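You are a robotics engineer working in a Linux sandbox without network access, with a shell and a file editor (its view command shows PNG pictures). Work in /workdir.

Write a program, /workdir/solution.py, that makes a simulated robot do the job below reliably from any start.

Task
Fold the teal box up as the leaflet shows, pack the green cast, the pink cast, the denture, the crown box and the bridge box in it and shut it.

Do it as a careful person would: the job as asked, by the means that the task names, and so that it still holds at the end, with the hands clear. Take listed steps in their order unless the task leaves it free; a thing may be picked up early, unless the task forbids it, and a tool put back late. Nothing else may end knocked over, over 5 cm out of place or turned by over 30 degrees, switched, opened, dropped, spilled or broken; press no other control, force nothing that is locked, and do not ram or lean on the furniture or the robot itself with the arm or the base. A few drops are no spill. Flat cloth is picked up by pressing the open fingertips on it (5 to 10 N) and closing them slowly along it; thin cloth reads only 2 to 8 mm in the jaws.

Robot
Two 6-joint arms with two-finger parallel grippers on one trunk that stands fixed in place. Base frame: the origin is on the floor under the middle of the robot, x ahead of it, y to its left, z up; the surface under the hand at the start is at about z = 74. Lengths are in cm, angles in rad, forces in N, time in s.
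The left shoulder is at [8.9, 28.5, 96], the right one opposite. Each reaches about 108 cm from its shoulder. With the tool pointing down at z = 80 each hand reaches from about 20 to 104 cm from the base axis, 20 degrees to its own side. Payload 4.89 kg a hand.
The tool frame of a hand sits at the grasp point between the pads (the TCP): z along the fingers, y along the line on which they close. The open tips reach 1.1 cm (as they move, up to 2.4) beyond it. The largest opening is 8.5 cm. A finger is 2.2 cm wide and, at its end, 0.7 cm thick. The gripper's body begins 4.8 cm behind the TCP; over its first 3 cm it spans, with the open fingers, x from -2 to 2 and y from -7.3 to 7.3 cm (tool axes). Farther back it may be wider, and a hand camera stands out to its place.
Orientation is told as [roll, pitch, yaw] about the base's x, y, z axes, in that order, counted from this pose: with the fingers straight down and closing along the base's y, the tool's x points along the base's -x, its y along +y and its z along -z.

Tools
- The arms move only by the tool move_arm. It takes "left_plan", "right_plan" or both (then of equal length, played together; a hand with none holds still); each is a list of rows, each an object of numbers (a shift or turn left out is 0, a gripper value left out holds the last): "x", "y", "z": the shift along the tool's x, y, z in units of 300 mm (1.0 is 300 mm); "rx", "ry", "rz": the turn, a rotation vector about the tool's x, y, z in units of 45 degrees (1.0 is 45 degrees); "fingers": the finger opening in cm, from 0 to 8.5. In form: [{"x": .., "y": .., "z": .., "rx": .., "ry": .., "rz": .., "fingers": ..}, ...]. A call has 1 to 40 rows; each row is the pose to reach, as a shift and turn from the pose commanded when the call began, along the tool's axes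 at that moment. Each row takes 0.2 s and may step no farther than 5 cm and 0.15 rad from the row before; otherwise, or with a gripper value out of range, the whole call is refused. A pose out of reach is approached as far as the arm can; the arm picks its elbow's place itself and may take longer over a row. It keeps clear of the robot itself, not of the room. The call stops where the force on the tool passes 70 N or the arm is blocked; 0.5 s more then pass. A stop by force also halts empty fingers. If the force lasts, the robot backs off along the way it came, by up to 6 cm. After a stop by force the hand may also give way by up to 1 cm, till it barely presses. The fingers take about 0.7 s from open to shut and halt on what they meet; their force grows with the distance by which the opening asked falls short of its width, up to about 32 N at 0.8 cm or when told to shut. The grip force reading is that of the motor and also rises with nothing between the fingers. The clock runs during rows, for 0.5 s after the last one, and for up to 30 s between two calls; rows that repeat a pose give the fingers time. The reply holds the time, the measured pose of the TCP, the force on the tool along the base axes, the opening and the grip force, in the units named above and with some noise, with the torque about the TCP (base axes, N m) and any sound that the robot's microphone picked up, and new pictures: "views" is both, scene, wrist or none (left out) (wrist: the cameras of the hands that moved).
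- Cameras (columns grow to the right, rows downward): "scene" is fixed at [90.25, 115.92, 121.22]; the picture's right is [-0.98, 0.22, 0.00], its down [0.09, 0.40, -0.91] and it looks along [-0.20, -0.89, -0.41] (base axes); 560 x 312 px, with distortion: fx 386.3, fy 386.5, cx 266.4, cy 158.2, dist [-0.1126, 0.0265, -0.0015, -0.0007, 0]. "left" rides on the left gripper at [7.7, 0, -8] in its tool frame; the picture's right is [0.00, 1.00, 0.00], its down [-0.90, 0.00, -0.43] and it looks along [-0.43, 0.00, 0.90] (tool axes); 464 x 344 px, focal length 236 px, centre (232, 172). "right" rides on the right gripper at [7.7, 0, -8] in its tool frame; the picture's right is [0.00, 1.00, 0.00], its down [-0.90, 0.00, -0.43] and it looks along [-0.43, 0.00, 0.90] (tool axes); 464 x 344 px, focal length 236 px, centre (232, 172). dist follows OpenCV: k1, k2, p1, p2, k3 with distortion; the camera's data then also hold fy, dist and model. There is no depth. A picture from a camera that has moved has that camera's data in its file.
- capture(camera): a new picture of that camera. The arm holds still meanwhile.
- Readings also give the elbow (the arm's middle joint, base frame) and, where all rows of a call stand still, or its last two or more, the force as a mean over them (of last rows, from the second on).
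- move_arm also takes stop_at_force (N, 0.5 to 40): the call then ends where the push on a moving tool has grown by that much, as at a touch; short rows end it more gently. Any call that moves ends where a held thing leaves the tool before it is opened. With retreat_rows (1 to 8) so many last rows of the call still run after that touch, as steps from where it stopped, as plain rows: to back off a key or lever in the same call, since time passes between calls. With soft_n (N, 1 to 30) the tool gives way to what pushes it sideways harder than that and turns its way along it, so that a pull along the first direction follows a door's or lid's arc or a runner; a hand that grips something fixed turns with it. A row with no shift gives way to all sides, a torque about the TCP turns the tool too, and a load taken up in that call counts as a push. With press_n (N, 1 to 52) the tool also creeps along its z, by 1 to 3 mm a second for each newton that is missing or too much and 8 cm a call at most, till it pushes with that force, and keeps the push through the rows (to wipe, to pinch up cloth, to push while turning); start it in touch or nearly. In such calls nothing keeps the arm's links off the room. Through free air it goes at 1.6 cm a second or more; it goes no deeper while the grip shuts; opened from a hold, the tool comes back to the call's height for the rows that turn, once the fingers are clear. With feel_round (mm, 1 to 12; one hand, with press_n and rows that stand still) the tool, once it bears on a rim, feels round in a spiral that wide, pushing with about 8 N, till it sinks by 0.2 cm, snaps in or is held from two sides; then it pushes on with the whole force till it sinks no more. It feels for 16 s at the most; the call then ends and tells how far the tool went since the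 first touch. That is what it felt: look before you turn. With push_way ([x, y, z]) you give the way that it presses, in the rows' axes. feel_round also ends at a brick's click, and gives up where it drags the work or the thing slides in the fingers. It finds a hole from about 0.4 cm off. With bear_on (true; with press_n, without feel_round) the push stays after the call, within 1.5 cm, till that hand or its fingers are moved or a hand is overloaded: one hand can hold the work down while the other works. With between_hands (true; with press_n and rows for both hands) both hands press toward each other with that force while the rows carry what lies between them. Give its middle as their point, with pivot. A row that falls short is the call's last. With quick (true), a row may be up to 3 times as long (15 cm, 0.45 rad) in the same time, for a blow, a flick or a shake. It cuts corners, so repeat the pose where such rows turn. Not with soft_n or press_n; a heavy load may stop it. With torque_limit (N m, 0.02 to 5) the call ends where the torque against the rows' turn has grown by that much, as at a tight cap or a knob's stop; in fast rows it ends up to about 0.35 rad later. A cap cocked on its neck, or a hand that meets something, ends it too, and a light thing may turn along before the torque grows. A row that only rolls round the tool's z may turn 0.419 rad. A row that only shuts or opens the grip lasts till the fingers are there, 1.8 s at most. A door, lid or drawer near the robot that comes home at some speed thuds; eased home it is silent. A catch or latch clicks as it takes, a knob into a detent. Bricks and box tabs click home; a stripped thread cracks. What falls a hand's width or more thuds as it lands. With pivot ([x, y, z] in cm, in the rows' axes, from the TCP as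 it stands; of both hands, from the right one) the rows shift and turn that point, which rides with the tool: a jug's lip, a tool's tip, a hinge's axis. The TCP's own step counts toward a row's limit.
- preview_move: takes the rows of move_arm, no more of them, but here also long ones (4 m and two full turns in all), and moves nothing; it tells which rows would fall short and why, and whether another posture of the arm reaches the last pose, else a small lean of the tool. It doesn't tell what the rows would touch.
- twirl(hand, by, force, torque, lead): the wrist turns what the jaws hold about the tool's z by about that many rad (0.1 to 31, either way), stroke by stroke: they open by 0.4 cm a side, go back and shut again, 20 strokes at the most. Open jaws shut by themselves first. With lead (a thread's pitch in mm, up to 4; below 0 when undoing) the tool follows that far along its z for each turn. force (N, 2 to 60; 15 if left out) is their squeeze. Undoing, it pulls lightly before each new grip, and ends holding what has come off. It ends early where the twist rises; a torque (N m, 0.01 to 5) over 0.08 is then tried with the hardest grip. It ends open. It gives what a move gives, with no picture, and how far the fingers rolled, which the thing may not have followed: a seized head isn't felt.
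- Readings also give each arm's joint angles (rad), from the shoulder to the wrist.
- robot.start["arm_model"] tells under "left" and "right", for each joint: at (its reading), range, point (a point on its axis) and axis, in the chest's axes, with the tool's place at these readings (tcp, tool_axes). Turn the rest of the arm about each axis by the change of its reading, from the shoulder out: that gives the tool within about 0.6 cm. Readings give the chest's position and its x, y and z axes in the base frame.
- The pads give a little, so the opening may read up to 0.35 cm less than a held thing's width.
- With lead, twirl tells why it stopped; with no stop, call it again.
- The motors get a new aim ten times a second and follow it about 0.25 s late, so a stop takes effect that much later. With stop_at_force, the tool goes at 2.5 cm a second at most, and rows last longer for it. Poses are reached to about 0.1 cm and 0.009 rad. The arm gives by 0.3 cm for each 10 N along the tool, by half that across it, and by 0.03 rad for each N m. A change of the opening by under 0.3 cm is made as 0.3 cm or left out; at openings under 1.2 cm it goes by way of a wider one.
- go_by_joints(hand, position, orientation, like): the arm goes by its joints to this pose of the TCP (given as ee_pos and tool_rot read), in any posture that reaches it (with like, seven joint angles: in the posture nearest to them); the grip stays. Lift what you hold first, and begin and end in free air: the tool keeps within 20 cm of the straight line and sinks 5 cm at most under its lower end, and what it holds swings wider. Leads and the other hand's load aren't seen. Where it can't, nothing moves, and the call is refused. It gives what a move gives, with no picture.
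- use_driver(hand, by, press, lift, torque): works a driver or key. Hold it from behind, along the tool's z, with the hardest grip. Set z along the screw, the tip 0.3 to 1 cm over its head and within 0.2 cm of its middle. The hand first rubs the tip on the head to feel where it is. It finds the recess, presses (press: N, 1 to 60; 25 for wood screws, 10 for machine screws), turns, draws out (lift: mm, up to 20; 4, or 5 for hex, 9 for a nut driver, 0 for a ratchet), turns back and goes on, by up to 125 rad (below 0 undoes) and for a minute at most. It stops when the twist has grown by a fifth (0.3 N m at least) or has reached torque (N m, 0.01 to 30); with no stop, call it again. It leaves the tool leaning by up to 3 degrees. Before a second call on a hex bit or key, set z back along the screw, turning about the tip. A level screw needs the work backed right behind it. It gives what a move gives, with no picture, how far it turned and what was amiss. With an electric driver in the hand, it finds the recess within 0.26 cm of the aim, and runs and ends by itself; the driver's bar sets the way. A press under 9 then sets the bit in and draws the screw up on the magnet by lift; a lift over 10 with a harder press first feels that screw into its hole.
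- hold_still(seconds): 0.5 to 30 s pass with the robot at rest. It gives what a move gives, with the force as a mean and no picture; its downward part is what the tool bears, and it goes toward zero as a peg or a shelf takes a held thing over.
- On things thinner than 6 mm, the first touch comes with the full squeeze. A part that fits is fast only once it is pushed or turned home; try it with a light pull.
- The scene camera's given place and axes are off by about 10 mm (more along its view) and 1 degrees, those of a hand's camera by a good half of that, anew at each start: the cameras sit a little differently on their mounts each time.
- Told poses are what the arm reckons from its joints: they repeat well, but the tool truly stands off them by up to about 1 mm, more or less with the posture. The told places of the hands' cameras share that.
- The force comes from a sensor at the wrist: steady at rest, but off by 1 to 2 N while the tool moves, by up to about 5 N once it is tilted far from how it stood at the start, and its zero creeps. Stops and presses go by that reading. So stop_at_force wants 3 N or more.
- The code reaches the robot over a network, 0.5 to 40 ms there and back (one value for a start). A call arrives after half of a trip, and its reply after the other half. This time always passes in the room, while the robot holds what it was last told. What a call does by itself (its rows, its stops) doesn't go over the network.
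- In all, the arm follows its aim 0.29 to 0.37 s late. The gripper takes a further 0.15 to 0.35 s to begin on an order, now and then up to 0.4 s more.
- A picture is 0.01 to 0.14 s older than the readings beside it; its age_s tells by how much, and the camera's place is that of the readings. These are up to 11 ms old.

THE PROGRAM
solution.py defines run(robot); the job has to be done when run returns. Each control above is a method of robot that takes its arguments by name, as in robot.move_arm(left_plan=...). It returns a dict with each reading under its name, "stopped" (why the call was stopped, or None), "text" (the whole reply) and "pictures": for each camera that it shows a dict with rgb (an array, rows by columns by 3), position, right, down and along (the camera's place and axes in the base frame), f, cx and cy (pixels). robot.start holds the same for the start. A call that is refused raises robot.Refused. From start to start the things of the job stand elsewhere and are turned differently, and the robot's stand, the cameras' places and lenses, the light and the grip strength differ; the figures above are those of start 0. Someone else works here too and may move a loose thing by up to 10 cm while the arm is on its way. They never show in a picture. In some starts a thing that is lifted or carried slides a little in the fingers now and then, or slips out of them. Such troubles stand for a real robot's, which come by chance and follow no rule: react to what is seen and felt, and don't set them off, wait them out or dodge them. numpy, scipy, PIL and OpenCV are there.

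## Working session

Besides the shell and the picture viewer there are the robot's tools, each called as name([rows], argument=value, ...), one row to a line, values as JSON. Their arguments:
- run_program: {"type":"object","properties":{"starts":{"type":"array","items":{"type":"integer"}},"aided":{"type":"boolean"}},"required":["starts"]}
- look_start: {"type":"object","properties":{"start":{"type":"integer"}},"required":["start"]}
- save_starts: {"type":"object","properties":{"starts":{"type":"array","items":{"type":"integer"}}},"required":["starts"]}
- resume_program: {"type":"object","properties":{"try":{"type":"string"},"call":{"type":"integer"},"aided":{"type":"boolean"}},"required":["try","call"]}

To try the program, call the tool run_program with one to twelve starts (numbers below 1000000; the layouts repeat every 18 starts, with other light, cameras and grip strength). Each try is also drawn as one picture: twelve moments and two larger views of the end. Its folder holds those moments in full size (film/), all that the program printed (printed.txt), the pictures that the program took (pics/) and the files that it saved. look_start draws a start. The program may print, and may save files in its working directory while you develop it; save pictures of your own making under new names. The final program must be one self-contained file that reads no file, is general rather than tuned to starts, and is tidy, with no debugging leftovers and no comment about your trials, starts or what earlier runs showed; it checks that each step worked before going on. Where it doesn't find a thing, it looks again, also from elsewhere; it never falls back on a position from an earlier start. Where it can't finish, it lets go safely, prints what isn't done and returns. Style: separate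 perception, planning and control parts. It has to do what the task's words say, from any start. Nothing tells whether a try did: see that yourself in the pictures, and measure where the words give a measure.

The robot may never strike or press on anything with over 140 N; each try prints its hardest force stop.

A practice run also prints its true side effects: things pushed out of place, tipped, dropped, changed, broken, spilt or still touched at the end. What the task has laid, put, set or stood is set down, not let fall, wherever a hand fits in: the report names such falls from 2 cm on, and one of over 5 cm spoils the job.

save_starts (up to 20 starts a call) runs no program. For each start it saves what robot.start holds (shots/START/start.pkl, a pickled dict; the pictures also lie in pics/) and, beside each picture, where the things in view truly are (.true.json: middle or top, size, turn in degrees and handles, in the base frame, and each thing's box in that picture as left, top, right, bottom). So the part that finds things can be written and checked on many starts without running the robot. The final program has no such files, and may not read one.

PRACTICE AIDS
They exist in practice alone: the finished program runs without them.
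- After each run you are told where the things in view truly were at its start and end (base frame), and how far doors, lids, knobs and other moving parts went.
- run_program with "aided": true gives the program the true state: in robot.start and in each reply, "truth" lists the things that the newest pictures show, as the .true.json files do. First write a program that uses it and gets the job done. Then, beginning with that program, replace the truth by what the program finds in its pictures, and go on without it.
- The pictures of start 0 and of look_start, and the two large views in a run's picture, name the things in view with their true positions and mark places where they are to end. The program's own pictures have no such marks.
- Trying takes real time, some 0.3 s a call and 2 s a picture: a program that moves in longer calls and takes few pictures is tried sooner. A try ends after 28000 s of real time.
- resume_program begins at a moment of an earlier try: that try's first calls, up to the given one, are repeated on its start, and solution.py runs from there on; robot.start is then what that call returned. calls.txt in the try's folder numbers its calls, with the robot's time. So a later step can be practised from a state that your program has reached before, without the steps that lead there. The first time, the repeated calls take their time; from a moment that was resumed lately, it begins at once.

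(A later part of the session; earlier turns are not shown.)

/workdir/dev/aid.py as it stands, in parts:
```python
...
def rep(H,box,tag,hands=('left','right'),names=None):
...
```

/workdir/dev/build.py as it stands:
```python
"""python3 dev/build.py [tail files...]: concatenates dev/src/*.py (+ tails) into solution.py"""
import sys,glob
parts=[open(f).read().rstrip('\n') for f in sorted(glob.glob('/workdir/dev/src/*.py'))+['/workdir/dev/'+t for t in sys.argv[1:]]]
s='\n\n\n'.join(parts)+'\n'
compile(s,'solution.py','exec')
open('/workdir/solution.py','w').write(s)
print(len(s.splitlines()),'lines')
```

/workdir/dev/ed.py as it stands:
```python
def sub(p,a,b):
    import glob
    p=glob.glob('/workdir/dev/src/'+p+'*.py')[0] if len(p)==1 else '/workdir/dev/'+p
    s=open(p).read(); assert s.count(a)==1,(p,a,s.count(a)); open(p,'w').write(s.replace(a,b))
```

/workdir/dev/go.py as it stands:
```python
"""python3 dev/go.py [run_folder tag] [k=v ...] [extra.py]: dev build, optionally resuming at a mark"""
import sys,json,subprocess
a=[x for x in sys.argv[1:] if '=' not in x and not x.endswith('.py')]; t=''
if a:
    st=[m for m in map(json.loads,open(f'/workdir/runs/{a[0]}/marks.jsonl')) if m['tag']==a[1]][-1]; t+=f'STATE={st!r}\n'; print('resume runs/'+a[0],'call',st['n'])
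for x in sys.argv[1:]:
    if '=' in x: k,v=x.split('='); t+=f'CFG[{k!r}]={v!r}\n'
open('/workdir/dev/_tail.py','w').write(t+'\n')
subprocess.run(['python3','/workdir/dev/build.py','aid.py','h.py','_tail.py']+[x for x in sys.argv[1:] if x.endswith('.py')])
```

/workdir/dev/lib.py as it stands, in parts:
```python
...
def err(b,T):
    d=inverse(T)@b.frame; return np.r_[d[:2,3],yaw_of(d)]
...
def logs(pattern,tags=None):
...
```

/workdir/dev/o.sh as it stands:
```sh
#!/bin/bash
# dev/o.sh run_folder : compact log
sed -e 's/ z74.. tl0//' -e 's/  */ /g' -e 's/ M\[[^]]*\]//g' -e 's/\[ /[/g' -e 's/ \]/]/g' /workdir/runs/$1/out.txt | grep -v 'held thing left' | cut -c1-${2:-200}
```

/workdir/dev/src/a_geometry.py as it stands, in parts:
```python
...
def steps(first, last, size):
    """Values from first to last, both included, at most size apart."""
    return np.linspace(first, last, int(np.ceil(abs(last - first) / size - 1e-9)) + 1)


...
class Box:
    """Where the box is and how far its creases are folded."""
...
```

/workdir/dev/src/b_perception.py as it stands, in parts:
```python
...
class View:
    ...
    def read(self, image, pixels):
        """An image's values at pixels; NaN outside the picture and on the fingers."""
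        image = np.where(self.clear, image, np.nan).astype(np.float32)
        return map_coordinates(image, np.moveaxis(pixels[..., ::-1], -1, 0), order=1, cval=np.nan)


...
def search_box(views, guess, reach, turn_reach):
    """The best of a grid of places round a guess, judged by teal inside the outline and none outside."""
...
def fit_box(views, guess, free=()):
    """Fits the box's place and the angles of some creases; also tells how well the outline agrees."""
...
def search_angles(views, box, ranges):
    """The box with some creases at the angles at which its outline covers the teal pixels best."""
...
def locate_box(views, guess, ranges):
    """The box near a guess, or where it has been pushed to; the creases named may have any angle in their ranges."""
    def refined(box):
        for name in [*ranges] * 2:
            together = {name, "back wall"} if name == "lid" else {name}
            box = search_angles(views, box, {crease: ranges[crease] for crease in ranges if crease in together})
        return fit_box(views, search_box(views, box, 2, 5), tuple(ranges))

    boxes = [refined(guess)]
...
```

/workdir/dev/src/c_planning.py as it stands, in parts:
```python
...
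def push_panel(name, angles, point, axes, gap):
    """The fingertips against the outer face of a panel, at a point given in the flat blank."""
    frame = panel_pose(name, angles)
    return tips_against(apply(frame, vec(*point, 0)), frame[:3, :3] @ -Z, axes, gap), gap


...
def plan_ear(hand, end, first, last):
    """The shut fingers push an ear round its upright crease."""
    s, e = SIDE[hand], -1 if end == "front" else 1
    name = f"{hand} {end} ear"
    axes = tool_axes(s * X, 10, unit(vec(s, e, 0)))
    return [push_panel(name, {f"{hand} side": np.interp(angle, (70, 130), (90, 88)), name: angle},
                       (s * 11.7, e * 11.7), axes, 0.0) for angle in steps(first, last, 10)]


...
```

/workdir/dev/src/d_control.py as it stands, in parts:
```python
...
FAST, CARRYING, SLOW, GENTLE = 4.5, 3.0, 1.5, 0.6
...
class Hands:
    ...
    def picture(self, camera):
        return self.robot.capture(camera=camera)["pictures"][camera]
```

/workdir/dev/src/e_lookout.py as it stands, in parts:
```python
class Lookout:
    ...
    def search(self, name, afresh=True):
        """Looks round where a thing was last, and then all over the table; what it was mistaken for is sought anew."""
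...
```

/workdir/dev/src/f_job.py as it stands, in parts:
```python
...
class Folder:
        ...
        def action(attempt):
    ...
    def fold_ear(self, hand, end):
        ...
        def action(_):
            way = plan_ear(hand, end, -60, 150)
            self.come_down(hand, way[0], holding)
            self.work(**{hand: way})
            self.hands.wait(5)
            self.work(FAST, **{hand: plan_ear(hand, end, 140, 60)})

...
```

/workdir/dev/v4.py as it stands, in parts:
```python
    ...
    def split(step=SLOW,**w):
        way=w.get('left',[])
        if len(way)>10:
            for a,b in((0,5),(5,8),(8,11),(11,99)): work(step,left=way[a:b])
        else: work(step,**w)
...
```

run_program(starts=[117,124,128,131,136,137], aided=true)

```text
start 117: the program ran to its end; ended at 921 s after 459 calls; force stops 0; side effects: none; picture: runs/058_start117/film.png
truly, at the start (base frame, cm): teal box middle [70.4, 24.1, 74.1], turned -35.0 degrees; green cast middle [97.1, 59.7, 75.3], turned -35.0 degrees; teal box inside top [70.5, 24.2, 74.3], turned -35.0 degrees; pink cast middle [112.1, 47.7, 75.3], turned 89.0 degrees; denture middle [50.1, 0.2, 75.0], turned -6.0 degrees; crown box middle [41.9, 4.0, 75.1], turned 147.0 degrees; bridge box middle [64.2, -2.4, 75.1], turned -61.0 degrees; teal box inner wall middle [60.6, 10.1, 74.1], turned to -0.0 degrees (shut 90.0, open 0.0); teal box wall top middle [62.4, 12.6, 74.1], turned to -0.0 degrees (shut 90.0, open 0.0); teal box right front ear middle [74.4, 8.1, 74.1], turned to -0.0 degrees (shut 90.0, open 0.0); teal box front wall middle [64.2, 15.1, 74.1], turned to -0.0 degrees (shut 90.0, open 0.0); teal box left side middle [60.3, 31.2, 74.1], turned to 0.0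 degrees (shut 90.0, open 0.0); teal box left back ear middle [66.5, 40.0, 74.1], turned to 0.0 degrees (shut 90.0, open 0.0); teal box right side middle [80.6, 16.9, 74.1], turned to 0.0 degrees (shut 90.0, open 0.0); teal box left front ear middle [54.1, 22.4, 74.1], turned to -0.0 degrees (shut 90.0, open 0.0); leaflet middle [97.0, -2.1, 87.3], turned -145.0 degrees
truly, at the end (base frame, cm): teal box middle [51.9, 4.0, 74.1], turned -62.0 degrees; green cast middle [55.3, 7.1, 75.6], turned -131.0 degrees; teal box inside top [52.1, 4.1, 74.3], turned -62.0 degrees; pink cast middle [57.1, 1.7, 75.6], turned 95.0 degrees; denture middle [47.0, 4.5, 75.3], turned -72.0 degrees; crown box middle [50.6, 10.5, 75.4], turned -61.0 degrees; bridge box middle [51.6, -1.5, 75.4], turned 29.0 degrees; teal box wall top middle [45.0, 0.3, 79.6], turned to 90.6 degrees (shut 90.0, open 0.0); teal box inner wall middle [45.3, 0.5, 76.9], turned to 88.7 degrees (shut 90.0, open 0.0); teal box right back ear middle [62.2, 1.8, 76.9], turned to 86.0 degrees (shut 90.0, open 0.0); teal box right side middle [56.4, -4.6, 76.9], turned to 90.1 degrees (shut 90.0, open 0.0); teal box front wall middle [44.7, 0.2, 76.9], turned to 89.5 degrees (shut 90.0, open 0.0); teal box left back ear middle [55.9, 13.6, 76.9], turned to 87.4 degrees (shut 90.0, open 0.0); teal box left side middle [47.5, 12.5, 76.9], turned to 90.4 degrees (shut 90.0, open 0.0); teal box back wall middle [61.2, 8.8, 75.8], turned to 35.7 degrees (shut 90.0, open 0.0); teal box lid middle [68.7, 12.8, 81.8], turned to -0.5 degrees (shut 90.0, open 0.0)
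truly, parts that move: teal box inner wall turns from 90 (shut) to 0 (open) degrees: -0 at the start, -0 to 108.8 on the way, 88.7 at the end; teal box wall top turns from 90 (shut) to 0 (open) degrees: -0 at the start, -0 to 98.5 on the way, 90.6 at the end; teal box right front ear turns from 90 (shut) to 0 (open) degrees: -0 at the start, -64.7 to 144.6 on the way, 89.6 at the end; teal box front wall turns from 90 (shut) to 0 (open) degrees: -0 at the start, -0 to 90.8 on the way, 89.5 at the end; teal box left side turns from 90 (shut) to 0 (open) degrees: 0 at the start, 0 to 156.8 on the way, 90.4 at the end; teal box left back ear turns from 90 (shut) to 0 (open) degrees: 0 at the start, -64.9 to 150.6 on the way, 87.4 at the end; teal box right side turns from 90 (shut) to 0 (open) degrees: 0 at the start, 0 to 156.7 on the way, 90.1 at the end; teal box left front ear turns from 90 (shut) to 0 (open) degrees: -0 at the start, -65 to 145.8 on the way, 89.6 at the end

start 124: the program ran to its end; ended at 958 s after 494 calls; force stops 0; side effects: none; picture: runs/058_start124/film.png
truly, at the start (base frame, cm): teal box middle [65.3, 19.3, 74.1], turned -22.0 degrees; green cast middle [90.5, 57.6, 75.3], turned 100.0 degrees; teal box inside top [65.3, 19.5, 74.3], turned -22.0 degrees; pink cast middle [109.5, 57.4, 75.3], turned 163.0 degrees; denture middle [62.8, -9.1, 75.0], turned -154.0 degrees; crown box middle [78.0, -5.4, 75.1], turned -56.0 degrees; bridge box middle [41.4, 0.6, 75.1], turned -70.0 degrees; teal box inner wall middle [59.0, 3.5, 74.1], turned to -0.0 degrees (shut 90.0, open 0.0); teal box wall top middle [60.1, 6.3, 74.1], turned to -0.0 degrees (shut 90.0, open 0.0); teal box left lid wing middle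 [62.7, 43.6, 74.1], turned to 0.0 degrees (shut 90.0, open 0.0); teal box front wall middle [61.2, 9.2, 74.1], turned to -0.0 degrees (shut 90.0, open 0.0); teal box left back ear middle [57.7, 33.9, 74.1], turned to 0.0 degrees (shut 90.0, open 0.0); teal box lid middle [73.1, 39.1, 74.1], turned to -0.0 degrees (shut 90.0, open 0.0); teal box lid flap middle [76.8, 48.4, 74.1], turned to 0.0 degrees (shut 90.0, open 0.0); teal box right front ear middle [72.8, 4.7, 74.1], turned to -0.0 degrees (shut 90.0, open 0.0); teal box left front ear middle [49.8, 13.9, 74.1], turned to -0.0 degrees (shut 90.0, open 0.0)
truly, at the end (base frame, cm): teal box middle [52.5, 4.0, 74.1], turned -62.0 degrees; green cast middle [56.0, 7.1, 75.6], turned -131.0 degrees; teal box inside top [52.6, 4.1, 74.3], turned -62.0 degrees; pink cast middle [59.4, -14.4, 76.6], turned -179.0 degrees; denture middle [47.7, 4.2, 75.3], turned -61.0 degrees; crown box middle [50.8, 9.7, 76.4], turned -156.0 degrees; bridge box middle [51.5, -1.6, 75.4], turned -152.0 degrees; teal box wall top middle [45.5, 0.3, 79.6], turned to 91.1 degrees (shut 90.0, open 0.0); teal box inner wall middle [45.9, 0.5, 76.9], turned to 88.2 degrees (shut 90.0, open 0.0); teal box front wall middle [45.2, 0.1, 76.9], turned to 89.5 degrees (shut 90.0, open 0.0); teal box right side middle [57.0, -4.5, 76.9], turned to 90.1 degrees (shut 90.0, open 0.0); teal box right back ear middle [62.7, 1.8, 76.9], turned to 86.4 degrees (shut 90.0, open 0.0); teal box left side middle [47.9, 12.5, 76.9], turned to 90.3 degrees (shut 90.0, open 0.0); teal box left back ear middle [56.4, 13.7, 76.9], turned to 86.0 degrees (shut 90.0, open 0.0); teal box back wall middle [61.9, 9.0, 75.4], turned to 25.8 degrees (shut 90.0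, open 0.0); teal box lid middle [70.2, 13.4, 79.8], turned to -0.9 degrees (shut 90.0, open 0.0)
truly, parts that move: teal box inner wall turns from 90 (shut) to 0 (open) degrees: -0 at the start, -0 to 108.9 on the way, 88.2 at the end; teal box wall top turns from 90 (shut) to 0 (open) degrees: -0 at the start, -0 to 98.5 on the way, 91.1 at the end; teal box left lid wing turns from 90 (shut) to 0 (open) degrees: 0 at the start, 0 to 119.6 on the way, 53.1 at the end; teal box front wall turns from 90 (shut) to 0 (open) degrees: -0 at the start, -0 to 90.8 on the way, 89.5 at the end; teal box left back ear turns from 90 (shut) to 0 (open) degrees: 0 at the start, -66.5 to 147.7 on the way, 86 at the end; teal box lid turns from 90 (shut) to 0 (open) degrees: -0 at the start, -0.9 to 7.8 on the way, -0.9 at the end; teal box lid flap turns from 90 (shut) to 0 (open) degrees: 0 at the start, 0 to 108.7 on the way, 51.2 at the end; teal box right front ear turns from 90 (shut) to 0 (open) degrees: -0 at the start, -66.7 to 144.9 on the way, 89.6 at the end

start 128: the program ran to its end; ended at 1033 s after 540 calls; force stops 0; side effects: bx bridge was dropped, not set down; bridge box was let fall 5 cm into its place; picture: runs/058_start128/film.png
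truly, at the start (base frame, cm): teal box middle [81.5, 36.2, 74.1], turned 167.0 degrees; green cast middle [107.4, 47.9, 75.3], turned 115.0 degrees; teal box inside top [81.4, 36.0, 74.3], turned 167.0 degrees; pink cast middle [101.0, 66.1, 75.3], turned -6.0 degrees; denture middle [59.1, 0.6, 75.0], turned 17.0 degrees; crown box middle [80.6, -10.5, 75.1], turned 133.0 degrees; bridge box middle [43.9, 4.3, 75.1], turned 37.0 degrees; teal box right front ear middle [71.8, 49.5, 74.1], turned to -0.0 degrees (shut 90.0, open 0.0); teal box right side middle [69.4, 39.0, 74.1], turned to 0.0 degrees (shut 90.0, open 0.0); teal box front wall middle [83.9, 46.8, 74.1], turned to -0.0 degrees (shut 90.0, open 0.0); teal box wall top middle [84.6, 49.8, 74.1], turned to -0.0 degrees (shut 90.0, open 0.0); teal box right back ear middle [66.9, 28.5, 74.1], turned to 0.0 degrees (shut 90.0, open 0.0); teal box inner wall middle [85.3, 52.8, 74.1], turned to -0.0 degrees (shut 90.0, open 0.0); teal box right lid wing middle [65.5, 17.6, 74.1], turned to 0.0 degrees (shut 90.0, open 0.0); teal box lid flap middle [74.4, 5.7, 74.1], turned to 0.0 degrees (shut 90.0, open 0.0); teal box back wall middle [79.0, 25.5, 74.1], turned to -0.0 degrees (shut 90.0, open 0.0)
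truly, at the end (base frame, cm): teal box middle [53.1, 4.2, 74.1], turned -60.0 degrees; green cast middle [56.5, 7.6, 75.6], turned -131.0 degrees; teal box inside top [53.3, 4.3, 74.3], turned -60.0 degrees; pink cast middle [57.8, 1.2, 75.6], turned 100.0 degrees; denture middle [48.2, 4.1, 75.3], turned -60.0 degrees; crown box middle [51.0, 9.6, 76.4], turned -150.0 degrees; bridge box middle [59.6, -9.0, 75.9], turned 86.0 degrees; teal box right side middle [58.0, -4.1, 76.9], turned to 90.2 degrees (shut 90.0, open 0.0); teal box right lid wing middle [74.0, 4.1, 83.5], turned to 48.5 degrees (shut 90.0, open 0.0); teal box wall top middle [46.3, 0.3, 79.7], turned to 90.0 degrees (shut 90.0, open 0.0); teal box right back ear middle [63.4, 2.4, 76.9], turned to 86.4 degrees (shut 90.0, open 0.0); teal box inner wall middle [46.7, 0.5, 76.9], turned to 89.2 degrees (shut 90.0, open 0.0); teal box front wall middle [46.0, 0.1, 76.9], turned to 89.5 degrees (shut 90.0, open 0.0); teal box lid middle [69.3, 13.6, 82.1], turned to -0.1 degrees (shut 90.0, open 0.0); teal box back wall middle [62.1, 9.4, 75.8], turned to 37.0 degrees (shut 90.0, open 0.0); teal box lid flap middle [74.5, 16.7, 88.9], turned to 54.2 degrees (shut 90.0, open 0.0)
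truly, parts that move: teal box right front ear turns from 90 (shut) to 0 (open) degrees: -0 at the start, -65.4 to 142.3 on the way, 89.6 at the end; teal box right side turns from 90 (shut) to 0 (open) degrees: 0 at the start, 0 to 156.9 on the way, 90.2 at the end; teal box front wall turns from 90 (shut) to 0 (open) degrees: -0 at the start, -0 to 90.8 on the way, 89.5 at the end; teal box wall top turns from 90 (shut) to 0 (open) degrees: -0 at the start, -0 to 98.4 on the way, 90 at the end; teal box right back ear turns from 90 (shut) to 0 (open) degrees: 0 at the start, -65.4 to 148.1 on the way, 86.4 at the end; teal box inner wall turns from 90 (shut) to 0 (open) degrees: -0 at the start, -0 to 109.3 on the way, 89.2 at the end; teal box right lid wing turns from 90 (shut) to 0 (open) degrees: 0 at the start, -0.8 to 110.3 on the way, 48.5 at the end; teal box lid flap turns from 90 (shut) to 0 (open) degrees: 0 at the start, 0 to 108.8 on the way, 54.2 at the end

start 131: the program ran to its end; ended at 1154 s after 610 calls; force stops 0; side effects: none; picture: runs/058_start131/film.png
truly, at the start (base frame, cm): teal box middle [75.3, 18.6, 74.1], turned -29.0 degrees; green cast middle [103.9, 54.7, 75.3], turned -34.0 degrees; teal box inside top [75.4, 18.7, 74.3], turned -29.0 degrees; pink cast middle [107.3, 44.4, 75.3], turned -143.0 degrees; denture middle [69.1, -11.9, 75.0], turned -35.0 degrees; crown box middle [52.7, 10.1, 75.1], turned -156.0 degrees; bridge box middle [50.0, -2.8, 75.1], turned -149.0 degrees; teal box left lid wing middle [76.1, 43.0, 74.1], turned to 0.0 degrees (shut 90.0, open 0.0); teal box left back ear middle [69.8, 34.0, 74.1], turned to 0.0 degrees (shut 90.0, open 0.0); teal box left side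 middle [64.5, 24.7, 74.1], turned to 0.0 degrees (shut 90.0, open 0.0); teal box lid middle [85.8, 37.1, 74.1], turned to 0.0 degrees (shut 90.0, open 0.0); teal box back wall middle [80.7, 28.1, 74.1], turned to -0.0 degrees (shut 90.0, open 0.0); teal box inner wall middle [66.9, 3.7, 74.1], turned to -0.0 degrees (shut 90.0, open 0.0); teal box wall top middle [68.4, 6.4, 74.1], turned to -0.0 degrees (shut 90.0, open 0.0); teal box lid flap middle [90.7, 45.8, 74.1], turned to 0.0 degrees (shut 90.0, open 0.0); teal box front wall middle [69.9, 9.0, 74.1], turned to -0.0 degrees (shut 90.0, open 0.0)
truly, at the end (base frame, cm): teal box middle [55.1, -0.7, 74.1], turned -56.0 degrees; pink cast middle [60.1, -2.3, 75.6], turned 103.0 degrees; crown box middle [57.6, -6.8, 76.5], turned -27.0 degrees; bridge box middle [84.7, -20.5, 75.9], turned -146.0 degrees; teal box right lid wing middle [75.9, 0.5, 83.6], turned to 48.3 degrees (shut 90.0, open 0.0); teal box right back ear middle [65.4, -1.8, 76.8], turned to 87.9 degrees (shut 90.0, open 0.0); teal box right side middle [60.4, -8.6, 76.9], turned to 91.4 degrees (shut 90.0, open 0.0); teal box lid flap middle [75.6, 13.1, 89.0], turned to 53.4 degrees (shut 90.0, open 0.0); teal box lid middle [70.6, 9.7, 82.1], turned to -0.4 degrees (shut 90.0, open 0.0); teal box back wall middle [63.7, 5.1, 75.8], turned to 37.4 degrees (shut 90.0, open 0.0); leaflet middle [109.9, 7.4, 87.3], turned -142.0 degrees
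truly, parts that move: teal box left lid wing turns from 90 (shut) to 0 (open) degrees: 0 at the start, 0 to 118.6 on the way, 52.6 at the end; teal box left back ear turns from 90 (shut) to 0 (open) degrees: 0 at the start, -66.7 to 149.6 on the way, 87.1 at the end; teal box left side turns from 90 (shut) to 0 (open) degrees: 0 at the start, 0 to 157.4 on the way, 90.3 at the end; teal box lid turns from 90 (shut) to 0 (open) degrees: 0 at the start, -0.4 to 7.5 on the way, -0.4 at the end; teal box back wall turns from 90 (shut) to 0 (open) degrees: -0 at the start, -0 to 89.9 on the way, 37.4 at the end; teal box inner wall turns from 90 (shut) to 0 (open) degrees: -0 at the start, -0 to 109.1 on the way, 88.4 at the end; teal box wall top turns from 90 (shut) to 0 (open) degrees: -0 at the start, -0 to 98.5 on the way, 90.9 at the end; teal box lid flap turns from 90 (shut) to 0 (open) degrees: 0 at the start, 0 to 109.9 on the way, 53.4 at the end

start 136: the program ran to its end; ended at 492 s after 245 calls; force stops 0; side effects: none; picture: runs/058_start136/film.png
truly, at the start (base frame, cm): teal box middle [76.0, 34.3, 74.1], turned -15.0 degrees; green cast middle [106.1, 68.1, 75.3], turned 134.0 degrees; teal box inside top [76.0, 34.5, 74.3], turned -15.0 degrees; pink cast middle [107.3, 48.9, 75.3], turned -176.0 degrees; denture middle [67.4, -4.4, 75.0], turned -79.0 degrees; crown box middle [46.0, 8.7, 75.1], turned 37.0 degrees; bridge box middle [53.0, 3.4, 75.1], turned 97.0 degrees; teal box left back ear middle [66.7, 47.9, 74.1], turned to 0.0 degrees (shut 90.0, open 0.0); teal box left side middle [64.0, 37.5, 74.1], turned to 0.0 degrees (shut 90.0, open 0.0); teal box left lid wing middle [70.6, 58.1, 74.1], turned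 to 0.0 degrees (shut 90.0, open 0.0); teal box inner wall middle [71.6, 17.8, 74.1], turned to -0.0 degrees (shut 90.0, open 0.0); teal box wall top middle [72.4, 20.8, 74.1], turned to -0.0 degrees (shut 90.0, open 0.0); teal box left front ear middle [61.3, 27.1, 74.1], turned to -0.0 degrees (shut 90.0, open 0.0); teal box back wall middle [78.8, 44.9, 74.1], turned to -0.0 degrees (shut 90.0, open 0.0); teal box lid middle [81.4, 54.9, 74.1], turned to -0.0 degrees (shut 90.0, open 0.0); teal box front wall middle [73.2, 23.7, 74.1], turned to -0.0 degrees (shut 90.0, open 0.0)
truly, at the end (base frame, cm): teal box middle [58.7, 15.7, 74.1], turned -21.0 degrees; green cast middle [64.0, -11.1, 75.3], turned 50.0 degrees; teal box inside top [58.8, 15.9, 74.3], turned -21.0 degrees; pink cast middle [52.9, -14.0, 75.3], turned -81.0 degrees; denture middle [73.0, -21.1, 75.0], turned 120.0 degrees; bridge box middle [72.0, -32.0, 75.1], turned 30.0 degrees; teal box right side middle [67.5, 12.4, 76.9], turned to 94.7 degrees (shut 90.0, open 0.0); teal box left side middle [49.7, 19.1, 76.9], turned to 91.4 degrees (shut 90.0, open 0.0); teal box left back ear middle [51.7, 29.3, 76.9], turned to -35.9 degrees (shut 90.0, open 0.0); teal box right front ear middle [62.1, 6.3, 76.6], turned to 94.1 degrees (shut 90.0, open 0.0); teal box right back ear middle [72.7, 21.4, 77.0], turned to -34.9 degrees (shut 90.0, open 0.0); teal box left front ear middle [44.5, 10.2, 76.9], turned to -35.9 degrees (shut 90.0, open 0.0); leaflet middle [94.4, 12.5, 87.3], turned -135.0 degrees; teal box front wall middle [54.8, 5.5, 74.2], turned to 0.1 degrees (shut 90.0, open 0.0); teal box back wall middle [62.6, 25.9, 74.2], turned to 0.0 degrees (shut 90.0, open 0.0); teal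 box left lid wing middle [55.8, 40.0, 74.2], turned to 0.2 degrees (shut 90.0, open 0.0)
truly, parts that move: teal box left back ear turns from 90 (shut) to 0 (open) degrees: 0 at the start, -66.5 to 0.1 on the way, -35.9 at the end; teal box left side turns from 90 (shut) to 0 (open) degrees: 0 at the start, 0 to 157.3 on the way, 91.4 at the end; teal box left lid wing turns from 90 (shut) to 0 (open) degrees: 0 at the start, 0 to 0.2 on the way, 0.2 at the end; teal box inner wall turns from 90 (shut) to 0 (open) degrees: -0 at the start, -0 to -0 on the way, -0 at the end; teal box wall top turns from 90 (shut) to 0 (open) degrees: -0 at the start, -0 to -0 on the way, 0 at the end; teal box left front ear turns from 90 (shut) to 0 (open) degrees: -0 at the start, -66.5 to 0.1 on the way, -35.9 at the end; teal box back wall turns from 90 (shut) to 0 (open) degrees: -0 at the start, -0.1 to 0.1 on the way, 0 at the end; teal box lid turns from 90 (shut) to 0 (open) degrees: -0 at the start, -0 to 0.1 on the way, 0 at the end

start 137: the program ran to its end; ended at 1086 s after 565 calls; force stops 0; side effects: bridge box was let fall 4 cm into its place; picture: runs/058_start137/film.png
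truly, at the start (base frame, cm): teal box middle [81.5, 23.2, 74.1], turned 166.0 degrees; green cast middle [103.4, 56.0, 75.3], turned 142.0 degrees; teal box inside top [81.4, 23.1, 74.3], turned 166.0 degrees; pink cast middle [111.1, 39.9, 75.3], turned 161.0 degrees; denture middle [55.7, -3.1, 75.0], turned -20.0 degrees; crown box middle [48.5, 7.5, 75.1], turned -144.0 degrees; bridge box middle [58.4, 11.7, 75.1], turned 37.0 degrees; teal box lid flap middle [73.7, -7.1, 74.1], turned to 0.0 degrees (shut 90.0, open 0.0); teal box right front ear middle [72.2, 36.7, 74.1], turned to -0.0 degrees (shut 90.0, open 0.0); teal box right lid wing middle [65.1, 5.1, 74.1], turned to 0.0 degrees (shut 90.0, open 0.0); teal box lid middle [76.1, 2.6, 74.1], turned to 0.0 degrees (shut 90.0, open 0.0); teal box right side middle [69.5, 26.3, 74.1], turned to 0.0 degrees (shut 90.0, open 0.0); teal box left lid wing middle [87.0, -0.6, 74.1], turned to 0.0 degrees (shut 90.0, open 0.0); teal box wall top middle [85.0, 36.8, 74.1], turned to -0.0 degrees (shut 90.0, open 0.0); teal box front wall middle [84.2, 33.8, 74.1], turned to -0.0 degrees (shut 90.0, open 0.0); teal box inner wall middle [85.7, 39.7, 74.1], turned to -0.0 degrees (shut 90.0, open 0.0)
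truly, at the end (base frame, cm): teal box middle [55.1, -0.5, 74.1], turned -52.0 degrees; green cast middle [57.4, 3.2, 75.6], turned -123.0 degrees; teal box inside top [55.3, -0.4, 74.3], turned -52.0 degrees; pink cast middle [60.2, -1.6, 75.6], turned 102.0 degrees; denture middle [53.8, -1.7, 75.3], turned 14.0 degrees; bridge box middle [57.1, -9.1, 76.2], turned 35.0 degrees
truly, parts that move: teal box lid flap turns from 90 (shut) to 0 (open) degrees: 0 at the start, 0 to 109 on the way, 53.2 at the end; teal box right front ear turns from 90 (shut) to 0 (open) degrees: -0 at the start, -66.9 to 144.9 on the way, 89.6 at the end; teal box right lid wing turns from 90 (shut) to 0 (open) degrees: 0 at the start, -1.1 to 109.8 on the way, 48 at the end; teal box lid turns from 90 (shut) to 0 (open) degrees: 0 at the start, -0.3 to 7.8 on the way, -0.3 at the end; teal box right side turns from 90 (shut) to 0 (open) degrees: 0 at the start, 0 to 157.4 on the way, 89.9 at the end; teal box left lid wing turns from 90 (shut) to 0 (open) degrees: 0 at the start, 0 to 119.1 on the way, 52.7 at the end; teal box wall top turns from 90 (shut) to 0 (open) degrees: -0 at the start, -0 to 98.4 on the way, 91.9 at the end; teal box front wall turns from 90 (shut) to 0 (open) degrees: -0 at the start, -0 to 90.8 on the way, 89.5 at the end
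```

```bash
cd /workdir; for r in 117 124 128 131 137; do echo == $r; dev/o.sh 058_start$r 130 | grep -E '^DROP|Trouble'; done; dev/o.sh 058_start136 170 | sed -n '/MARK room/,$p' | grep -v '^ *File\|^ *~\|^ *\^' | head -40
```

```text
== 117
DROP green cast d -1.8 at [7.66 -1.03] -> (array([2.57, -3.56, 1.6]), 180)
DROP pink cast d 0.4 at [9.85 3.15] -> (array([23.44, 3.48, 1.3]), 180)
DROP denture d -0.9 at [8.57 -3.34] -> (array([4.23, -2.66, 1.3]), 180)
DROP crown box d -1.4 at [7.98 -1.84] -> (array([3.06, -3.72, 1.4]), 180)
DROP bridge box d 1.4 at [10.86 -4.13] -> (array([13.38, -7.61, 1.1]), 0)
== 124
DROP green cast d -1.2 at [8.31 -0.79] -> (array([2. , -1.63, 1.6]), 180)
DROP pink cast d 1.8 at [11.29 2.49] -> (array([22.81, -1.62, 2.6]), 93)
Trouble PACK pink cast the pink cast could not be packed
DROP denture d 0.9 at [7.81 -8.64] -> (array([8.59, -16.79, 1.]), 180)
DROP crown box d 0.2 at [9.71 2.93] -> (array([11.51, 7.55, 2.1]), 90)
DROP bridge box d -1.6 at [7.79 -2.39] -> (array([4.26, -2.51, 1.4]), 180)
== 128
DROP green cast d -2.0 at [7.52 3.26] -> (array([2.24, 2.27, 1.6]), 180)
DROP pink cast d 0.6 at [10.06 -0.78] -> (array([19. , -3.27, 1.3]), 180)
DROP denture d -1.4 at [8.04 -0.49] -> (array([4.23, -3.12, 1.3]), 180)
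DROP crown box d 0.7 at [10.22 3.17] -> (array([12.91, 5.63, 2.1]), 90)
DROP bridge box d 1.7 at [11.11 -3.01] -> (array([14.83, -0.08, 1.9]), 90)
Trouble PACK bridge box the bridge box could not be packed
== 131
DROP green cast d -0.0 at [9.4 -2.65] -> (array([2.22, -4.38, 1.6]), 180)
DROP pink cast d -0.2 at [9.22 3.78] -> (array([5.19, 2.79, 1.6]), 180)
Trouble PACK pink cast the pink cast could not be set aside
DROP denture d 1.1 at [10.5 -1.63] -> (array([15.56, -2.24, 1.]), 180)
DROP crown box d -0.3 at [9.14 2.82] -> (array([6.5 , -1.49, 2.5]), 140)
Trouble PACK crown box the crown box could not be set aside
DROP bridge box d 1.0 at [10.47 -3.5] -> (array([12.55, -3.45, 1.9]), 90)
Trouble PACK bridge box the bridge box could not be packed
== 137
DROP green cast d 1.9 at [11.42 -4.16] -> (array([21.43, -3.61, 1.3]), 180)
DROP pink cast d -0.2 at [9.2 2.41] -> (array([4.58, 3.44, 2.6]), 151)
Trouble PACK pink cast the pink cast could not be set aside
DROP denture d -2.0 at [7.54 1.88] -> (array([6.06, -3.41, 3.]), 101)
Trouble PACK denture the denture could not be set aside
DROP crown box d 0.6 at [-3.06 -8.37] -> (array([1.12, -17.84, 1.1]), 180)
DROP bridge box d -0.3 at [9.07 -3.93] -> (array([8.62, -3.28, 2.2]), 90)
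Trouble PACK bridge box the bridge box was not found
[159 t=311] ==== MARK room 07:38:44
[161 t=311] calib box 52.2,12.9,-60.7 err -0.06,0.14,0.1 | true | seen 
 mounts [0.07 -0.37 -0.05 0.25 0.15 -0.68] [-0.11 0.25 -0.08 -0.07 -0.36 0.14]
[161 t=311] ==== MARK ready 07:38:47
[177 t=347] look box 52.2,13.0,-60.6 err -0.07,0.16,0.0 | true RS=92 RFE=-35 RBE=-35 | seen RS=93
[193 t=382] look box 52.2,13.0,-60.7 err -0.04,0.14,0.1 | true LS=92 RS=92 LFE=-36 RFE=-35 LBE=-36 RBE=-35 | seen LS=92
[193 t=382] ==== MARK sides 07:40:11
[206 t=409] look box 54.0,13.2,-50.6 err -0.06,0.20,0.1 | true LS=92 RS=94 LFE=-36 RFE=94 LBE=-36 RBE=-35 | seen RS=96 RFE=-32
[219 t=436] look box 55.8,13.8,-40.6 err -0.01,0.21,0.1 | true LS=92 RS=95 LFE=-36 RFE=94 LBE=-36 RBE=-35 | seen RS=96 RFE=-32
[232 t=464] look box 57.3,14.6,-30.6 err -0.01,0.19,0.1 | true LS=91 RS=95 LFE=-36 RFE=94 LBE=-36 RBE=-35 | seen RS=96 RFE=-50
[245 t=492] look box 58.7,15.7,-20.7 err -0.03,0.24,0.1 | true LS=91 RS=95 LFE=-36 RFE=94 LBE=-36 RBE=-35 | seen RS=96 RFE=-26
Traceback (most recent call last):
<run_path>.Failure: could not fold the right front ear
```

```bash
cd /workdir && cat > dev/drift.py <<'E'
import re,glob,sys
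for f in sorted(glob.glob(f'/workdir/runs/{sys.argv[1]}_*/out.txt')):
    t=open(f).read(); t=t[t.find('MARK room'):]; P=[]; o=''
    for l in t.splitlines():
        m=re.search(r'(?:look|calib) box (-?[\d.]+),(-?[\d.]+),(-?[\d.]+) err',l)
        if m:
            p=list(map(float,m.groups()))
            if P: o+=f' {p[2]-P[-1][2]:.0f}'
            P.append(p)
        m=re.search(r'MARK (\w+)',l)
        if m and m.group(1) not in('room','ready'): o+=' |'
    if P: print(f.split('start')[1][:-8],P[0],o,P[-1])
E
python3 dev/drift.py 057; python3 dev/drift.py 058; python3 dev/drift.py 054
```

```text
107 [54.2, -0.4, -51.3]  0 -0 | -0 0 | 0 | -0 | -0 0 | -1 0 | -0 | | 0 1 | [55.0, 0.2, -51.5]
109 [54.1, -0.8, -54.0]  0 -0 | -0 0 | 0 | -0 | 0 -0 | 0 | -0 | | 0 1 | [54.5, -0.2, -53.9]
117 [52.0, 4.0, -60.2]  0 -0 | 0 -0 | 0 | -0 | -0 0 | 0 | -0 | | 0 1 | [52.3, 4.7, -59.2]
121 [53.9, -0.1, -53.1]  0 -0 | 0 -0 | 0 | -0 | -0 -0 | -0 | -0 | [54.7, -0.3, -54.1]
124 [51.8, 4.1, -60.9]  0 -0 | 0 -0 | 0 | -0 | 0 0 | -0 | -0 | | 0 1 | [52.1, 4.5, -61.0]
128 [52.6, 4.1, -59.4]  0 -0 | 9 0 -0 | 0 | -1 | 0 -0 | 0 | 0 | | 0 0 | [54.3, 4.6, -50.4]
129 [53.6, -1.1, -57.5]  -0 0 | -0 -0 | 0 | -0 | -0 -0 | 0 | -0 | | 0 1 | [54.1, -0.4, -56.8]
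131 [54.2, 0.0, -55.3]  -0 -0 | -0 -0 | 0 | -0 | -0 0 | 0 | 0 | | 0 1 | [54.3, 0.3, -54.9]
132 [54.0, -0.3, -54.2]  0 -0 | -0 0 | 0 | -0 | 0 0 | 0 | 0 -0 | | 0 1 | [54.6, 0.0, -54.3]
133 [54.3, -0.1, -54.4]  -0 0 | -0 0 | 0 | -0 | 0 0 | -0 | 0 | | 0 1 | [54.5, 0.5, -54.5]
134 [54.2, -0.8, -54.4]  0 0 | -0 0 | 0 | -0 | -0 0 | 0 | -0 | | 0 1 | [54.3, -0.3, -54.0]
136 [52.1, 13.0, -60.6]  0 0 | -0 0 | 0 | -0 | 0 0 | 0 | -0 | | 0 1 | [52.9, 13.8, -60.0]
117 [51.9, 4.0, -60.4]  0 0 | -0 -0 | 0 | -0 | 0 -0 | 0 | 0 | | | | | | [52.5, 3.8, -60.4]
124 [51.7, 4.1, -61.0]  0 -0 | 0 -0 | 0 | -0 | -0 0 | -0 | -0 | | | | | | [52.5, 4.0, -61.8]
128 [52.5, 4.1, -59.3]  -0 -0 | 0 -0 | 0 | -0 | -0 0 | -0 | 0 | | | | | | [52.8, 3.9, -60.1]
131 [54.4, -0.1, -54.9]  -0 0 | -0 0 | -0 | -0 | -0 -0 | 0 | -0 0 | | | | | | [55.2, -0.5, -55.6]
136 [52.2, 12.9, -60.7]  0 -0 | 10 10 10 10 [58.7, 15.7, -20.7]
137 [53.8, 0.3, -53.4]  0 -0 | 0 -0 | 0 | -0 | -0 0 | -0 | -0 | | | | | | [54.6, -0.2, -54.2]
102 [53.2, -0.0, -51.5]  0 -0 | -0 -0 | 0 | -0 | -0 0 | 0 | -0 -0 | | 0 0 | [54.1, 0.6, -51.8]
104 [52.0, 4.3, -61.7]  0 0 | 0 0 | 0 | -0 | -0 0 | 0 | -0 | | 0 1 | [52.2, 4.9, -61.3]
105 [54.5, 0.0, -52.7]  -0 0 | -0 -0 | 0 | -1 | 0 0 | -0 | -0 | | 0 1 | [54.4, 0.2, -53.5]
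108 [51.8, 5.2, -63.0]  0 -0 | -0 -0 | 0 | -0 | -0 0 | 0 | -0 | | 0 0 | [52.1, 5.6, -63.2]
110 [52.5, 4.0, -59.6]  0 -0 | 0 -0 | 0 | -0 | 0 -0 | 2 | 0 | | 0 1 | [52.8, 3.5, -57.5]
112 [53.1, -1.2, -56.9]  0 -0 | -0 0 | 0 | -1 | 0 0 | 0 | -0 | | 0 1 | [53.3, -0.6, -56.7]
113 [54.2, -0.1, -55.7]  0 -0 | 0 -0 | 0 | -0 | 0 -0 | -0 -0 | -0 | | 0 0 | [54.8, 0.3, -56.9]
116 [55.2, -0.8, -54.8]  -0 -0 | 0 -0 | 0 | -0 | 0 0 | -1 0 | -0 | | 0 0 | [55.9, -0.5, -56.3]
117 [51.9, 4.0, -60.5]  0 0 | -0 -0 | 0 | -0 | -0 0 | 0 | -0 -0 -0 [52.7, 3.8, -61.5]
119 [54.0, 0.3, -53.0]  0 -0 | -0 -0 | 0 | -1 | 0 0 | -0 | -0 | | 0 1 | [54.1, 0.6, -53.3]
```

```bash
cd /workdir && cat > dev/v6.py <<'E'
def main(job,tag):
    H=job.hands; L=job.lookout; F=job.folder; N=['right side','right front ear']
    old=H._call
    def logged(rows,**o):
        old(rows,**o); rep(H,L.box.frame,f"{len(next(iter(rows.values())))}r",['left','right'],N)
    H._call=logged
    work=F.work
    def split(step=SLOW,**w):
        way=w.get('right',[])
        if len(way)>10:
            for a in range(0,len(way),4): work(step,right=way[a:a+4])
        else: work(step,**w)
    if CFG.get('split','1')=='1': F.work=split
    F.until=lambda done,action,*a:action(0)
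    F.fold_ear('right','front'); H.picture('scene')
E
python3 dev/go.py 058_start136 sides v6.py split=0
```

```text
2449 lines
resume runs/058_start136 call 193
```

resume_program(try="runs/058_start136", call=193, aided=true)

```text
start 136: the program ran to its end; ended at 404 s after 8 calls; force stops 0; side effects: case box is still touched; picture: runs/059_start136/film.png
truly, at the start (base frame, cm): teal box middle [76.0, 34.3, 74.1], turned -15.0 degrees; green cast middle [106.1, 68.1, 75.3], turned 134.0 degrees; teal box inside top [76.0, 34.5, 74.3], turned -15.0 degrees; pink cast middle [107.3, 48.9, 75.3], turned -176.0 degrees; denture middle [67.4, -4.4, 75.0], turned -79.0 degrees; crown box middle [46.0, 8.7, 75.1], turned 37.0 degrees; bridge box middle [53.0, 3.4, 75.1], turned 97.0 degrees; teal box left back ear middle [66.7, 47.9, 74.1], turned to 0.0 degrees (shut 90.0, open 0.0); teal box left side middle [64.0, 37.5, 74.1], turned to 0.0 degrees (shut 90.0, open 0.0); teal box left lid wing middle [70.6, 58.1, 74.1], turned to 0.0 degrees (shut 90.0, open 0.0); teal box inner wall middle [71.6, 17.8, 74.1], turned to -0.0 degrees (shut 90.0, open 0.0); teal box wall top middle [72.4, 20.8, 74.1], turned to -0.0 degrees (shut 90.0, open 0.0); teal box left front ear middle [61.3, 27.1, 74.1], turned to -0.0 degrees (shut 90.0, open 0.0); teal box back wall middle [78.8, 44.9, 74.1], turned to -0.0 degrees (shut 90.0, open 0.0); teal box lid middle [81.4, 54.9, 74.1], turned to -0.0 degrees (shut 90.0, open 0.0); teal box front wall middle [73.2, 23.7, 74.1], turned to -0.0 degrees (shut 90.0, open 0.0)
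truly, at the end (base frame, cm): teal box middle [54.6, 13.4, 74.1], turned -50.0 degrees; green cast middle [64.0, -11.1, 75.3], turned 50.0 degrees; teal box inside top [54.7, 13.5, 74.3], turned -50.0 degrees; pink cast middle [52.9, -14.0, 75.3], turned -81.0 degrees; denture middle [73.0, -21.1, 75.0], turned 120.0 degrees; bridge box middle [72.0, -32.0, 75.1], turned 30.0 degrees; teal box left side middle [48.5, 20.8, 76.9], turned to 91.6 degrees (shut 90.0, open 0.0); teal box wall top middle [43.8, 4.5, 74.2], turned to 0.0 degrees (shut 90.0, open 0.0); teal box right front ear middle [51.8, 1.8, 76.8], turned to 54.2 degrees (shut 90.0, open 0.0); teal box inner wall middle [41.4, 2.6, 74.2], turned to 0.0 degrees (shut 90.0, open 0.0); teal box front wall middle [46.2, 6.5, 74.2], turned to 0.0 degrees (shut 90.0, open 0.0); teal box back wall middle [63.0, 20.4, 74.2], turned to 0.0 degrees (shut 90.0, open 0.0); teal box left back ear middle [55.2, 28.6, 76.9], turned to -35.9 degrees (shut 90.0, open 0.0); teal box left front ear middle [39.5, 15.6, 76.9], turned to -35.9 degrees (shut 90.0, open 0.0); teal box right side middle [60.7, 6.1, 76.9], turned to 91.7 degrees (shut 90.0, open 0.0); teal box right back ear middle [69.6, 11.3, 76.9], turned to -34.9 degrees (shut 90.0, open 0.0)
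truly, parts that move: teal box left back ear turns from 90 (shut) to 0 (open) degrees: 0 at the start, -66.5 to 0.1 on the way, -35.9 at the end; teal box left side turns from 90 (shut) to 0 (open) degrees: 0 at the start, 0 to 157.3 on the way, 91.6 at the end; teal box left lid wing turns from 90 (shut) to 0 (open) degrees: 0 at the start, 0 to 0.2 on the way, 0.2 at the end; teal box inner wall turns from 90 (shut) to 0 (open) degrees: -0 at the start, -0 to -0 on the way, 0 at the end; teal box wall top turns from 90 (shut) to 0 (open) degrees: -0 at the start, -0 to -0 on the way, 0 at the end; teal box left front ear turns from 90 (shut) to 0 (open) degrees: -0 at the start, -66.5 to 0.1 on the way, -35.9 at the end; teal box back wall turns from 90 (shut) to 0 (open) degrees: -0 at the start, -0.1 to -0 on the way, 0 at the end; teal box lid turns from 90 (shut) to 0 (open) degrees: -0 at the start, -0 to 0.1 on the way, 0 at the end
```

```bash
cd /workdir && sed -e 's/  */ /g' runs/059_start136/out.txt | cut -c1-230; ls runs/059_start136 runs/059_start136/pics | head -30; tail -12 runs/059_start136/calls.txt | cut -c1-200
```

```text
[194] 3r t=383 box 0.05,-0.14,-0.1 z74.2 tl0 |l [-17.09 1.93 23.84] F[-0.5 -0.1 0. ] M[ 2. -6. 0.] g8.53 |r [13.82 -8.3 15.19] F[0.1 0.3 1.7] M[-6. 3. 3.] g0.00 | RS=92 RFE=-35
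[195] 6r t=385 box 0.04,-0.13,-0.1 z74.2 tl0 |l [-4.05 2.47 6.95] F[ 0. 0.1 -0.1] M[-2. 5. -1.] g6.03 |r [13.83 -8.24 8.74] F[-0.6 1.4 0.9] M[-20. -6. 4.] g0.00 | RS=92 RFE=-35
[196] 5r t=388 box 0.04,-0.13,-0.0 z74.2 tl0 |l [-4.08 2.5 0.76] F[ 0.3 -0.4 0. ] M[5. 7. 2.] g6.03 |r [13.85 -8.27 2.48] F[-0.3 0.9 1.5] M[-16. -4. 3.] g0.00 | RS=92 RFE=-35
[197] 5r t=391 box 0.05,-0.13,-0.0 z74.1 tl0 |l [-4.08 2.57 0.39] F[-2.5 -3.2 29.3] M[-32. 33. -4.] g6.44 |r [13.84 -8.3 2.52] F[-0.1 0.8 1.6] M[-14. -2. 4.] g0.00 | RS=92 RFE=-35
[198] 22r t=396 box 0.79,2.15,10.0 z74.1 tl0 |l [-3.96 3.17 0.31] F[-1.9 8.4 30.6] M[108. 37. 16.] g6.44 |r [ 6.37 -5.79 2.33] F[ 2.5 -11.6 4. ] M[-17. -6. 7.] g0.00 | RS=94 RFE=94
[200] 9r t=404 box 0.81,2.15,10.3 z74.1 tl0 |l [-3.96 3.16 0.3 ] F[-2.5 7.8 31.1] M[104. 34. 13.] g6.41 |r [ 7.1 -11.14 2.22] F[-0.8 0.9 1. ] M[-14. -11. 1.] g0.00 | RS=92 RFE=54
runs/059_start136:
calls.txt
film
film.png
out.txt
pics
printed.txt
solution.py

runs/059_start136/pics:
231_right.json
231_right.png
240_scene.json
240_scene.png
190 378.8 s move_arm
191 381.9 s move_arm
192 381.9 s capture
193 381.9 s capture
194 383.3 s move_arm
195 385.2 s move_arm
196 388.3 s move_arm
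197 390.6 s move_arm
198 396.3 s move_arm
199 401.8 s hold_still
200 404.2 s move_arm
201 404.3 s capture
```

```bash
cd /workdir/dev && python3 - <<'E'
exec(open('ed.py').read())
sub('b','''        for name in [*ranges] * 2:
            together = {name, "back wall"} if name == "lid" else {name}
            box = search_angles(views, box, {crease: ranges[crease] for crease in ranges if crease in together})
        return fit_box(views, search_box(views, box, 2, 5), tuple(ranges))
''','''        for _ in range(2):
            for name in ranges:
                together = {name, "back wall"} if name == "lid" else {name}
                box = search_angles(views, box, {crease: ranges[crease] for crease in ranges if crease in together})
            box = fit_box(views, search_box(views, box, 2, 5), tuple(ranges))
        return box
''')
sub('c','''    """The shut fingers push an ear round its upright crease."""''','''    """The shut fingers push an ear round its upright crease, and rise to help it over the floor's edge."""''')
sub('c','''    return [push_panel(name, {f"{hand} side": np.interp(angle, (70, 130), (90, 88)), name: angle},
                       (s * 11.7, e * 11.7), axes, 0.0) for angle in steps(first, last, 10)]''','''    return [push_panel(name, {f"{hand} side": np.interp(angle, (70, 130), (90, 88)), name: angle},
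                       (s * np.interp(angle, (60, 120), (10.8, 11.7)), e * 11.7), axes, 0.0)
            for angle in steps(first, last, 10)]''')
E
cat > w9.py <<'E'
exec(open('/workdir/dev/lib.py').read())
from multiprocessing import Pool
def one(f):
  R=[]
  for d in logs(f.split('/')[-1],['look']):
    r=d.get('ranges') or {}
    if 'true' not in d: continue
    t0=time.time(); g=Box(**d['before']); b=locate_box(d['V'],g,r); x,y,yaw,A=d['true']; T=Box(x,y,yaw,A)
    R.append((d['run'],err(b,T.frame),[(n,A.get(n,0),b.angles[n]) for n in r],time.time()-t0))
  return R
R=sum(Pool(8).map(one,sorted(glob.glob('/workdir/runs/'+sys.argv[1]))),[]); E=np.array([r[1] for r in R]); print(len(R),'pose max',np.abs(E).max(0),'time max',max(r[3] for r in R)); S={}
for r in R:
    for n,a,b in r[2]: S.setdefault((n,'shut' if 'left wing' in [x[0] for x in r[2]] and 'flap' in [x[0] for x in r[2]] else ''),[]).append((a,b))
for k,v in S.items(): v=np.array(v); print(k,len(v),'true',np.percentile(v[:,0],(0,50,100)).round(),'seen',np.percentile(v[:,1],(0,10,50,100)).round())
E
OMP_NUM_THREADS=1 python3 w9.py '05[78]*'; cd ..; python3 dev/go.py 058_start136 sides v6.py
```

```text
220 pose max [0.15 0.25 0.43] time max 4.806692600250244
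('right side', '') 57 true [84. 90. 95.] seen [85. 86. 92. 96.]
('left side', '') 52 true [84. 90. 92.] seen [84. 84. 91. 94.]
('right front ear', '') 22 true [54. 84. 94.] seen [51. 83. 85. 99.]
('left front ear', '') 17 true [83. 84. 85.] seen [84. 85. 86. 88.]
('front wall', '') 34 true [44. 67. 90.] seen [43. 43. 67. 90.]
('inner wall', '') 17 true [1. 1. 1.] seen [2. 2. 3. 5.]
('right back ear', '') 17 true [84. 86. 87.] seen [89. 90. 90. 95.]
('left back ear', '') 17 true [85. 86. 88.] seen [89. 89. 90. 95.]
('back wall', '') 48 true [ 0. 37. 38.] seen [-0. 29. 36. 38.]
('lid', '') 48 true [-0. -0.  0.] seen [-0.  1.  3. 20.]
('left wing', '') 18 true [ 1. 53. 54.] seen [-4. 51. 53. 56.]
('right wing', '') 18 true [ 0. 48. 50.] seen [-5. 48. 50. 54.]
('flap', '') 19 true [51. 52. 54.] seen [26. 26. 34. 48.]
('lid', 'shut') 11 true [90. 91. 91.] seen [90. 90. 91. 91.]
('left wing', 'shut') 11 true [88. 88. 88.] seen [79. 79. 80. 94.]
('right wing', 'shut') 11 true [88. 88. 88.] seen [ 78.  78.  94. 100.]
('flap', 'shut') 11 true [88. 89. 89.] seen [56. 57. 58. 60.]
2451 lines
resume runs/058_start136 call 193
```

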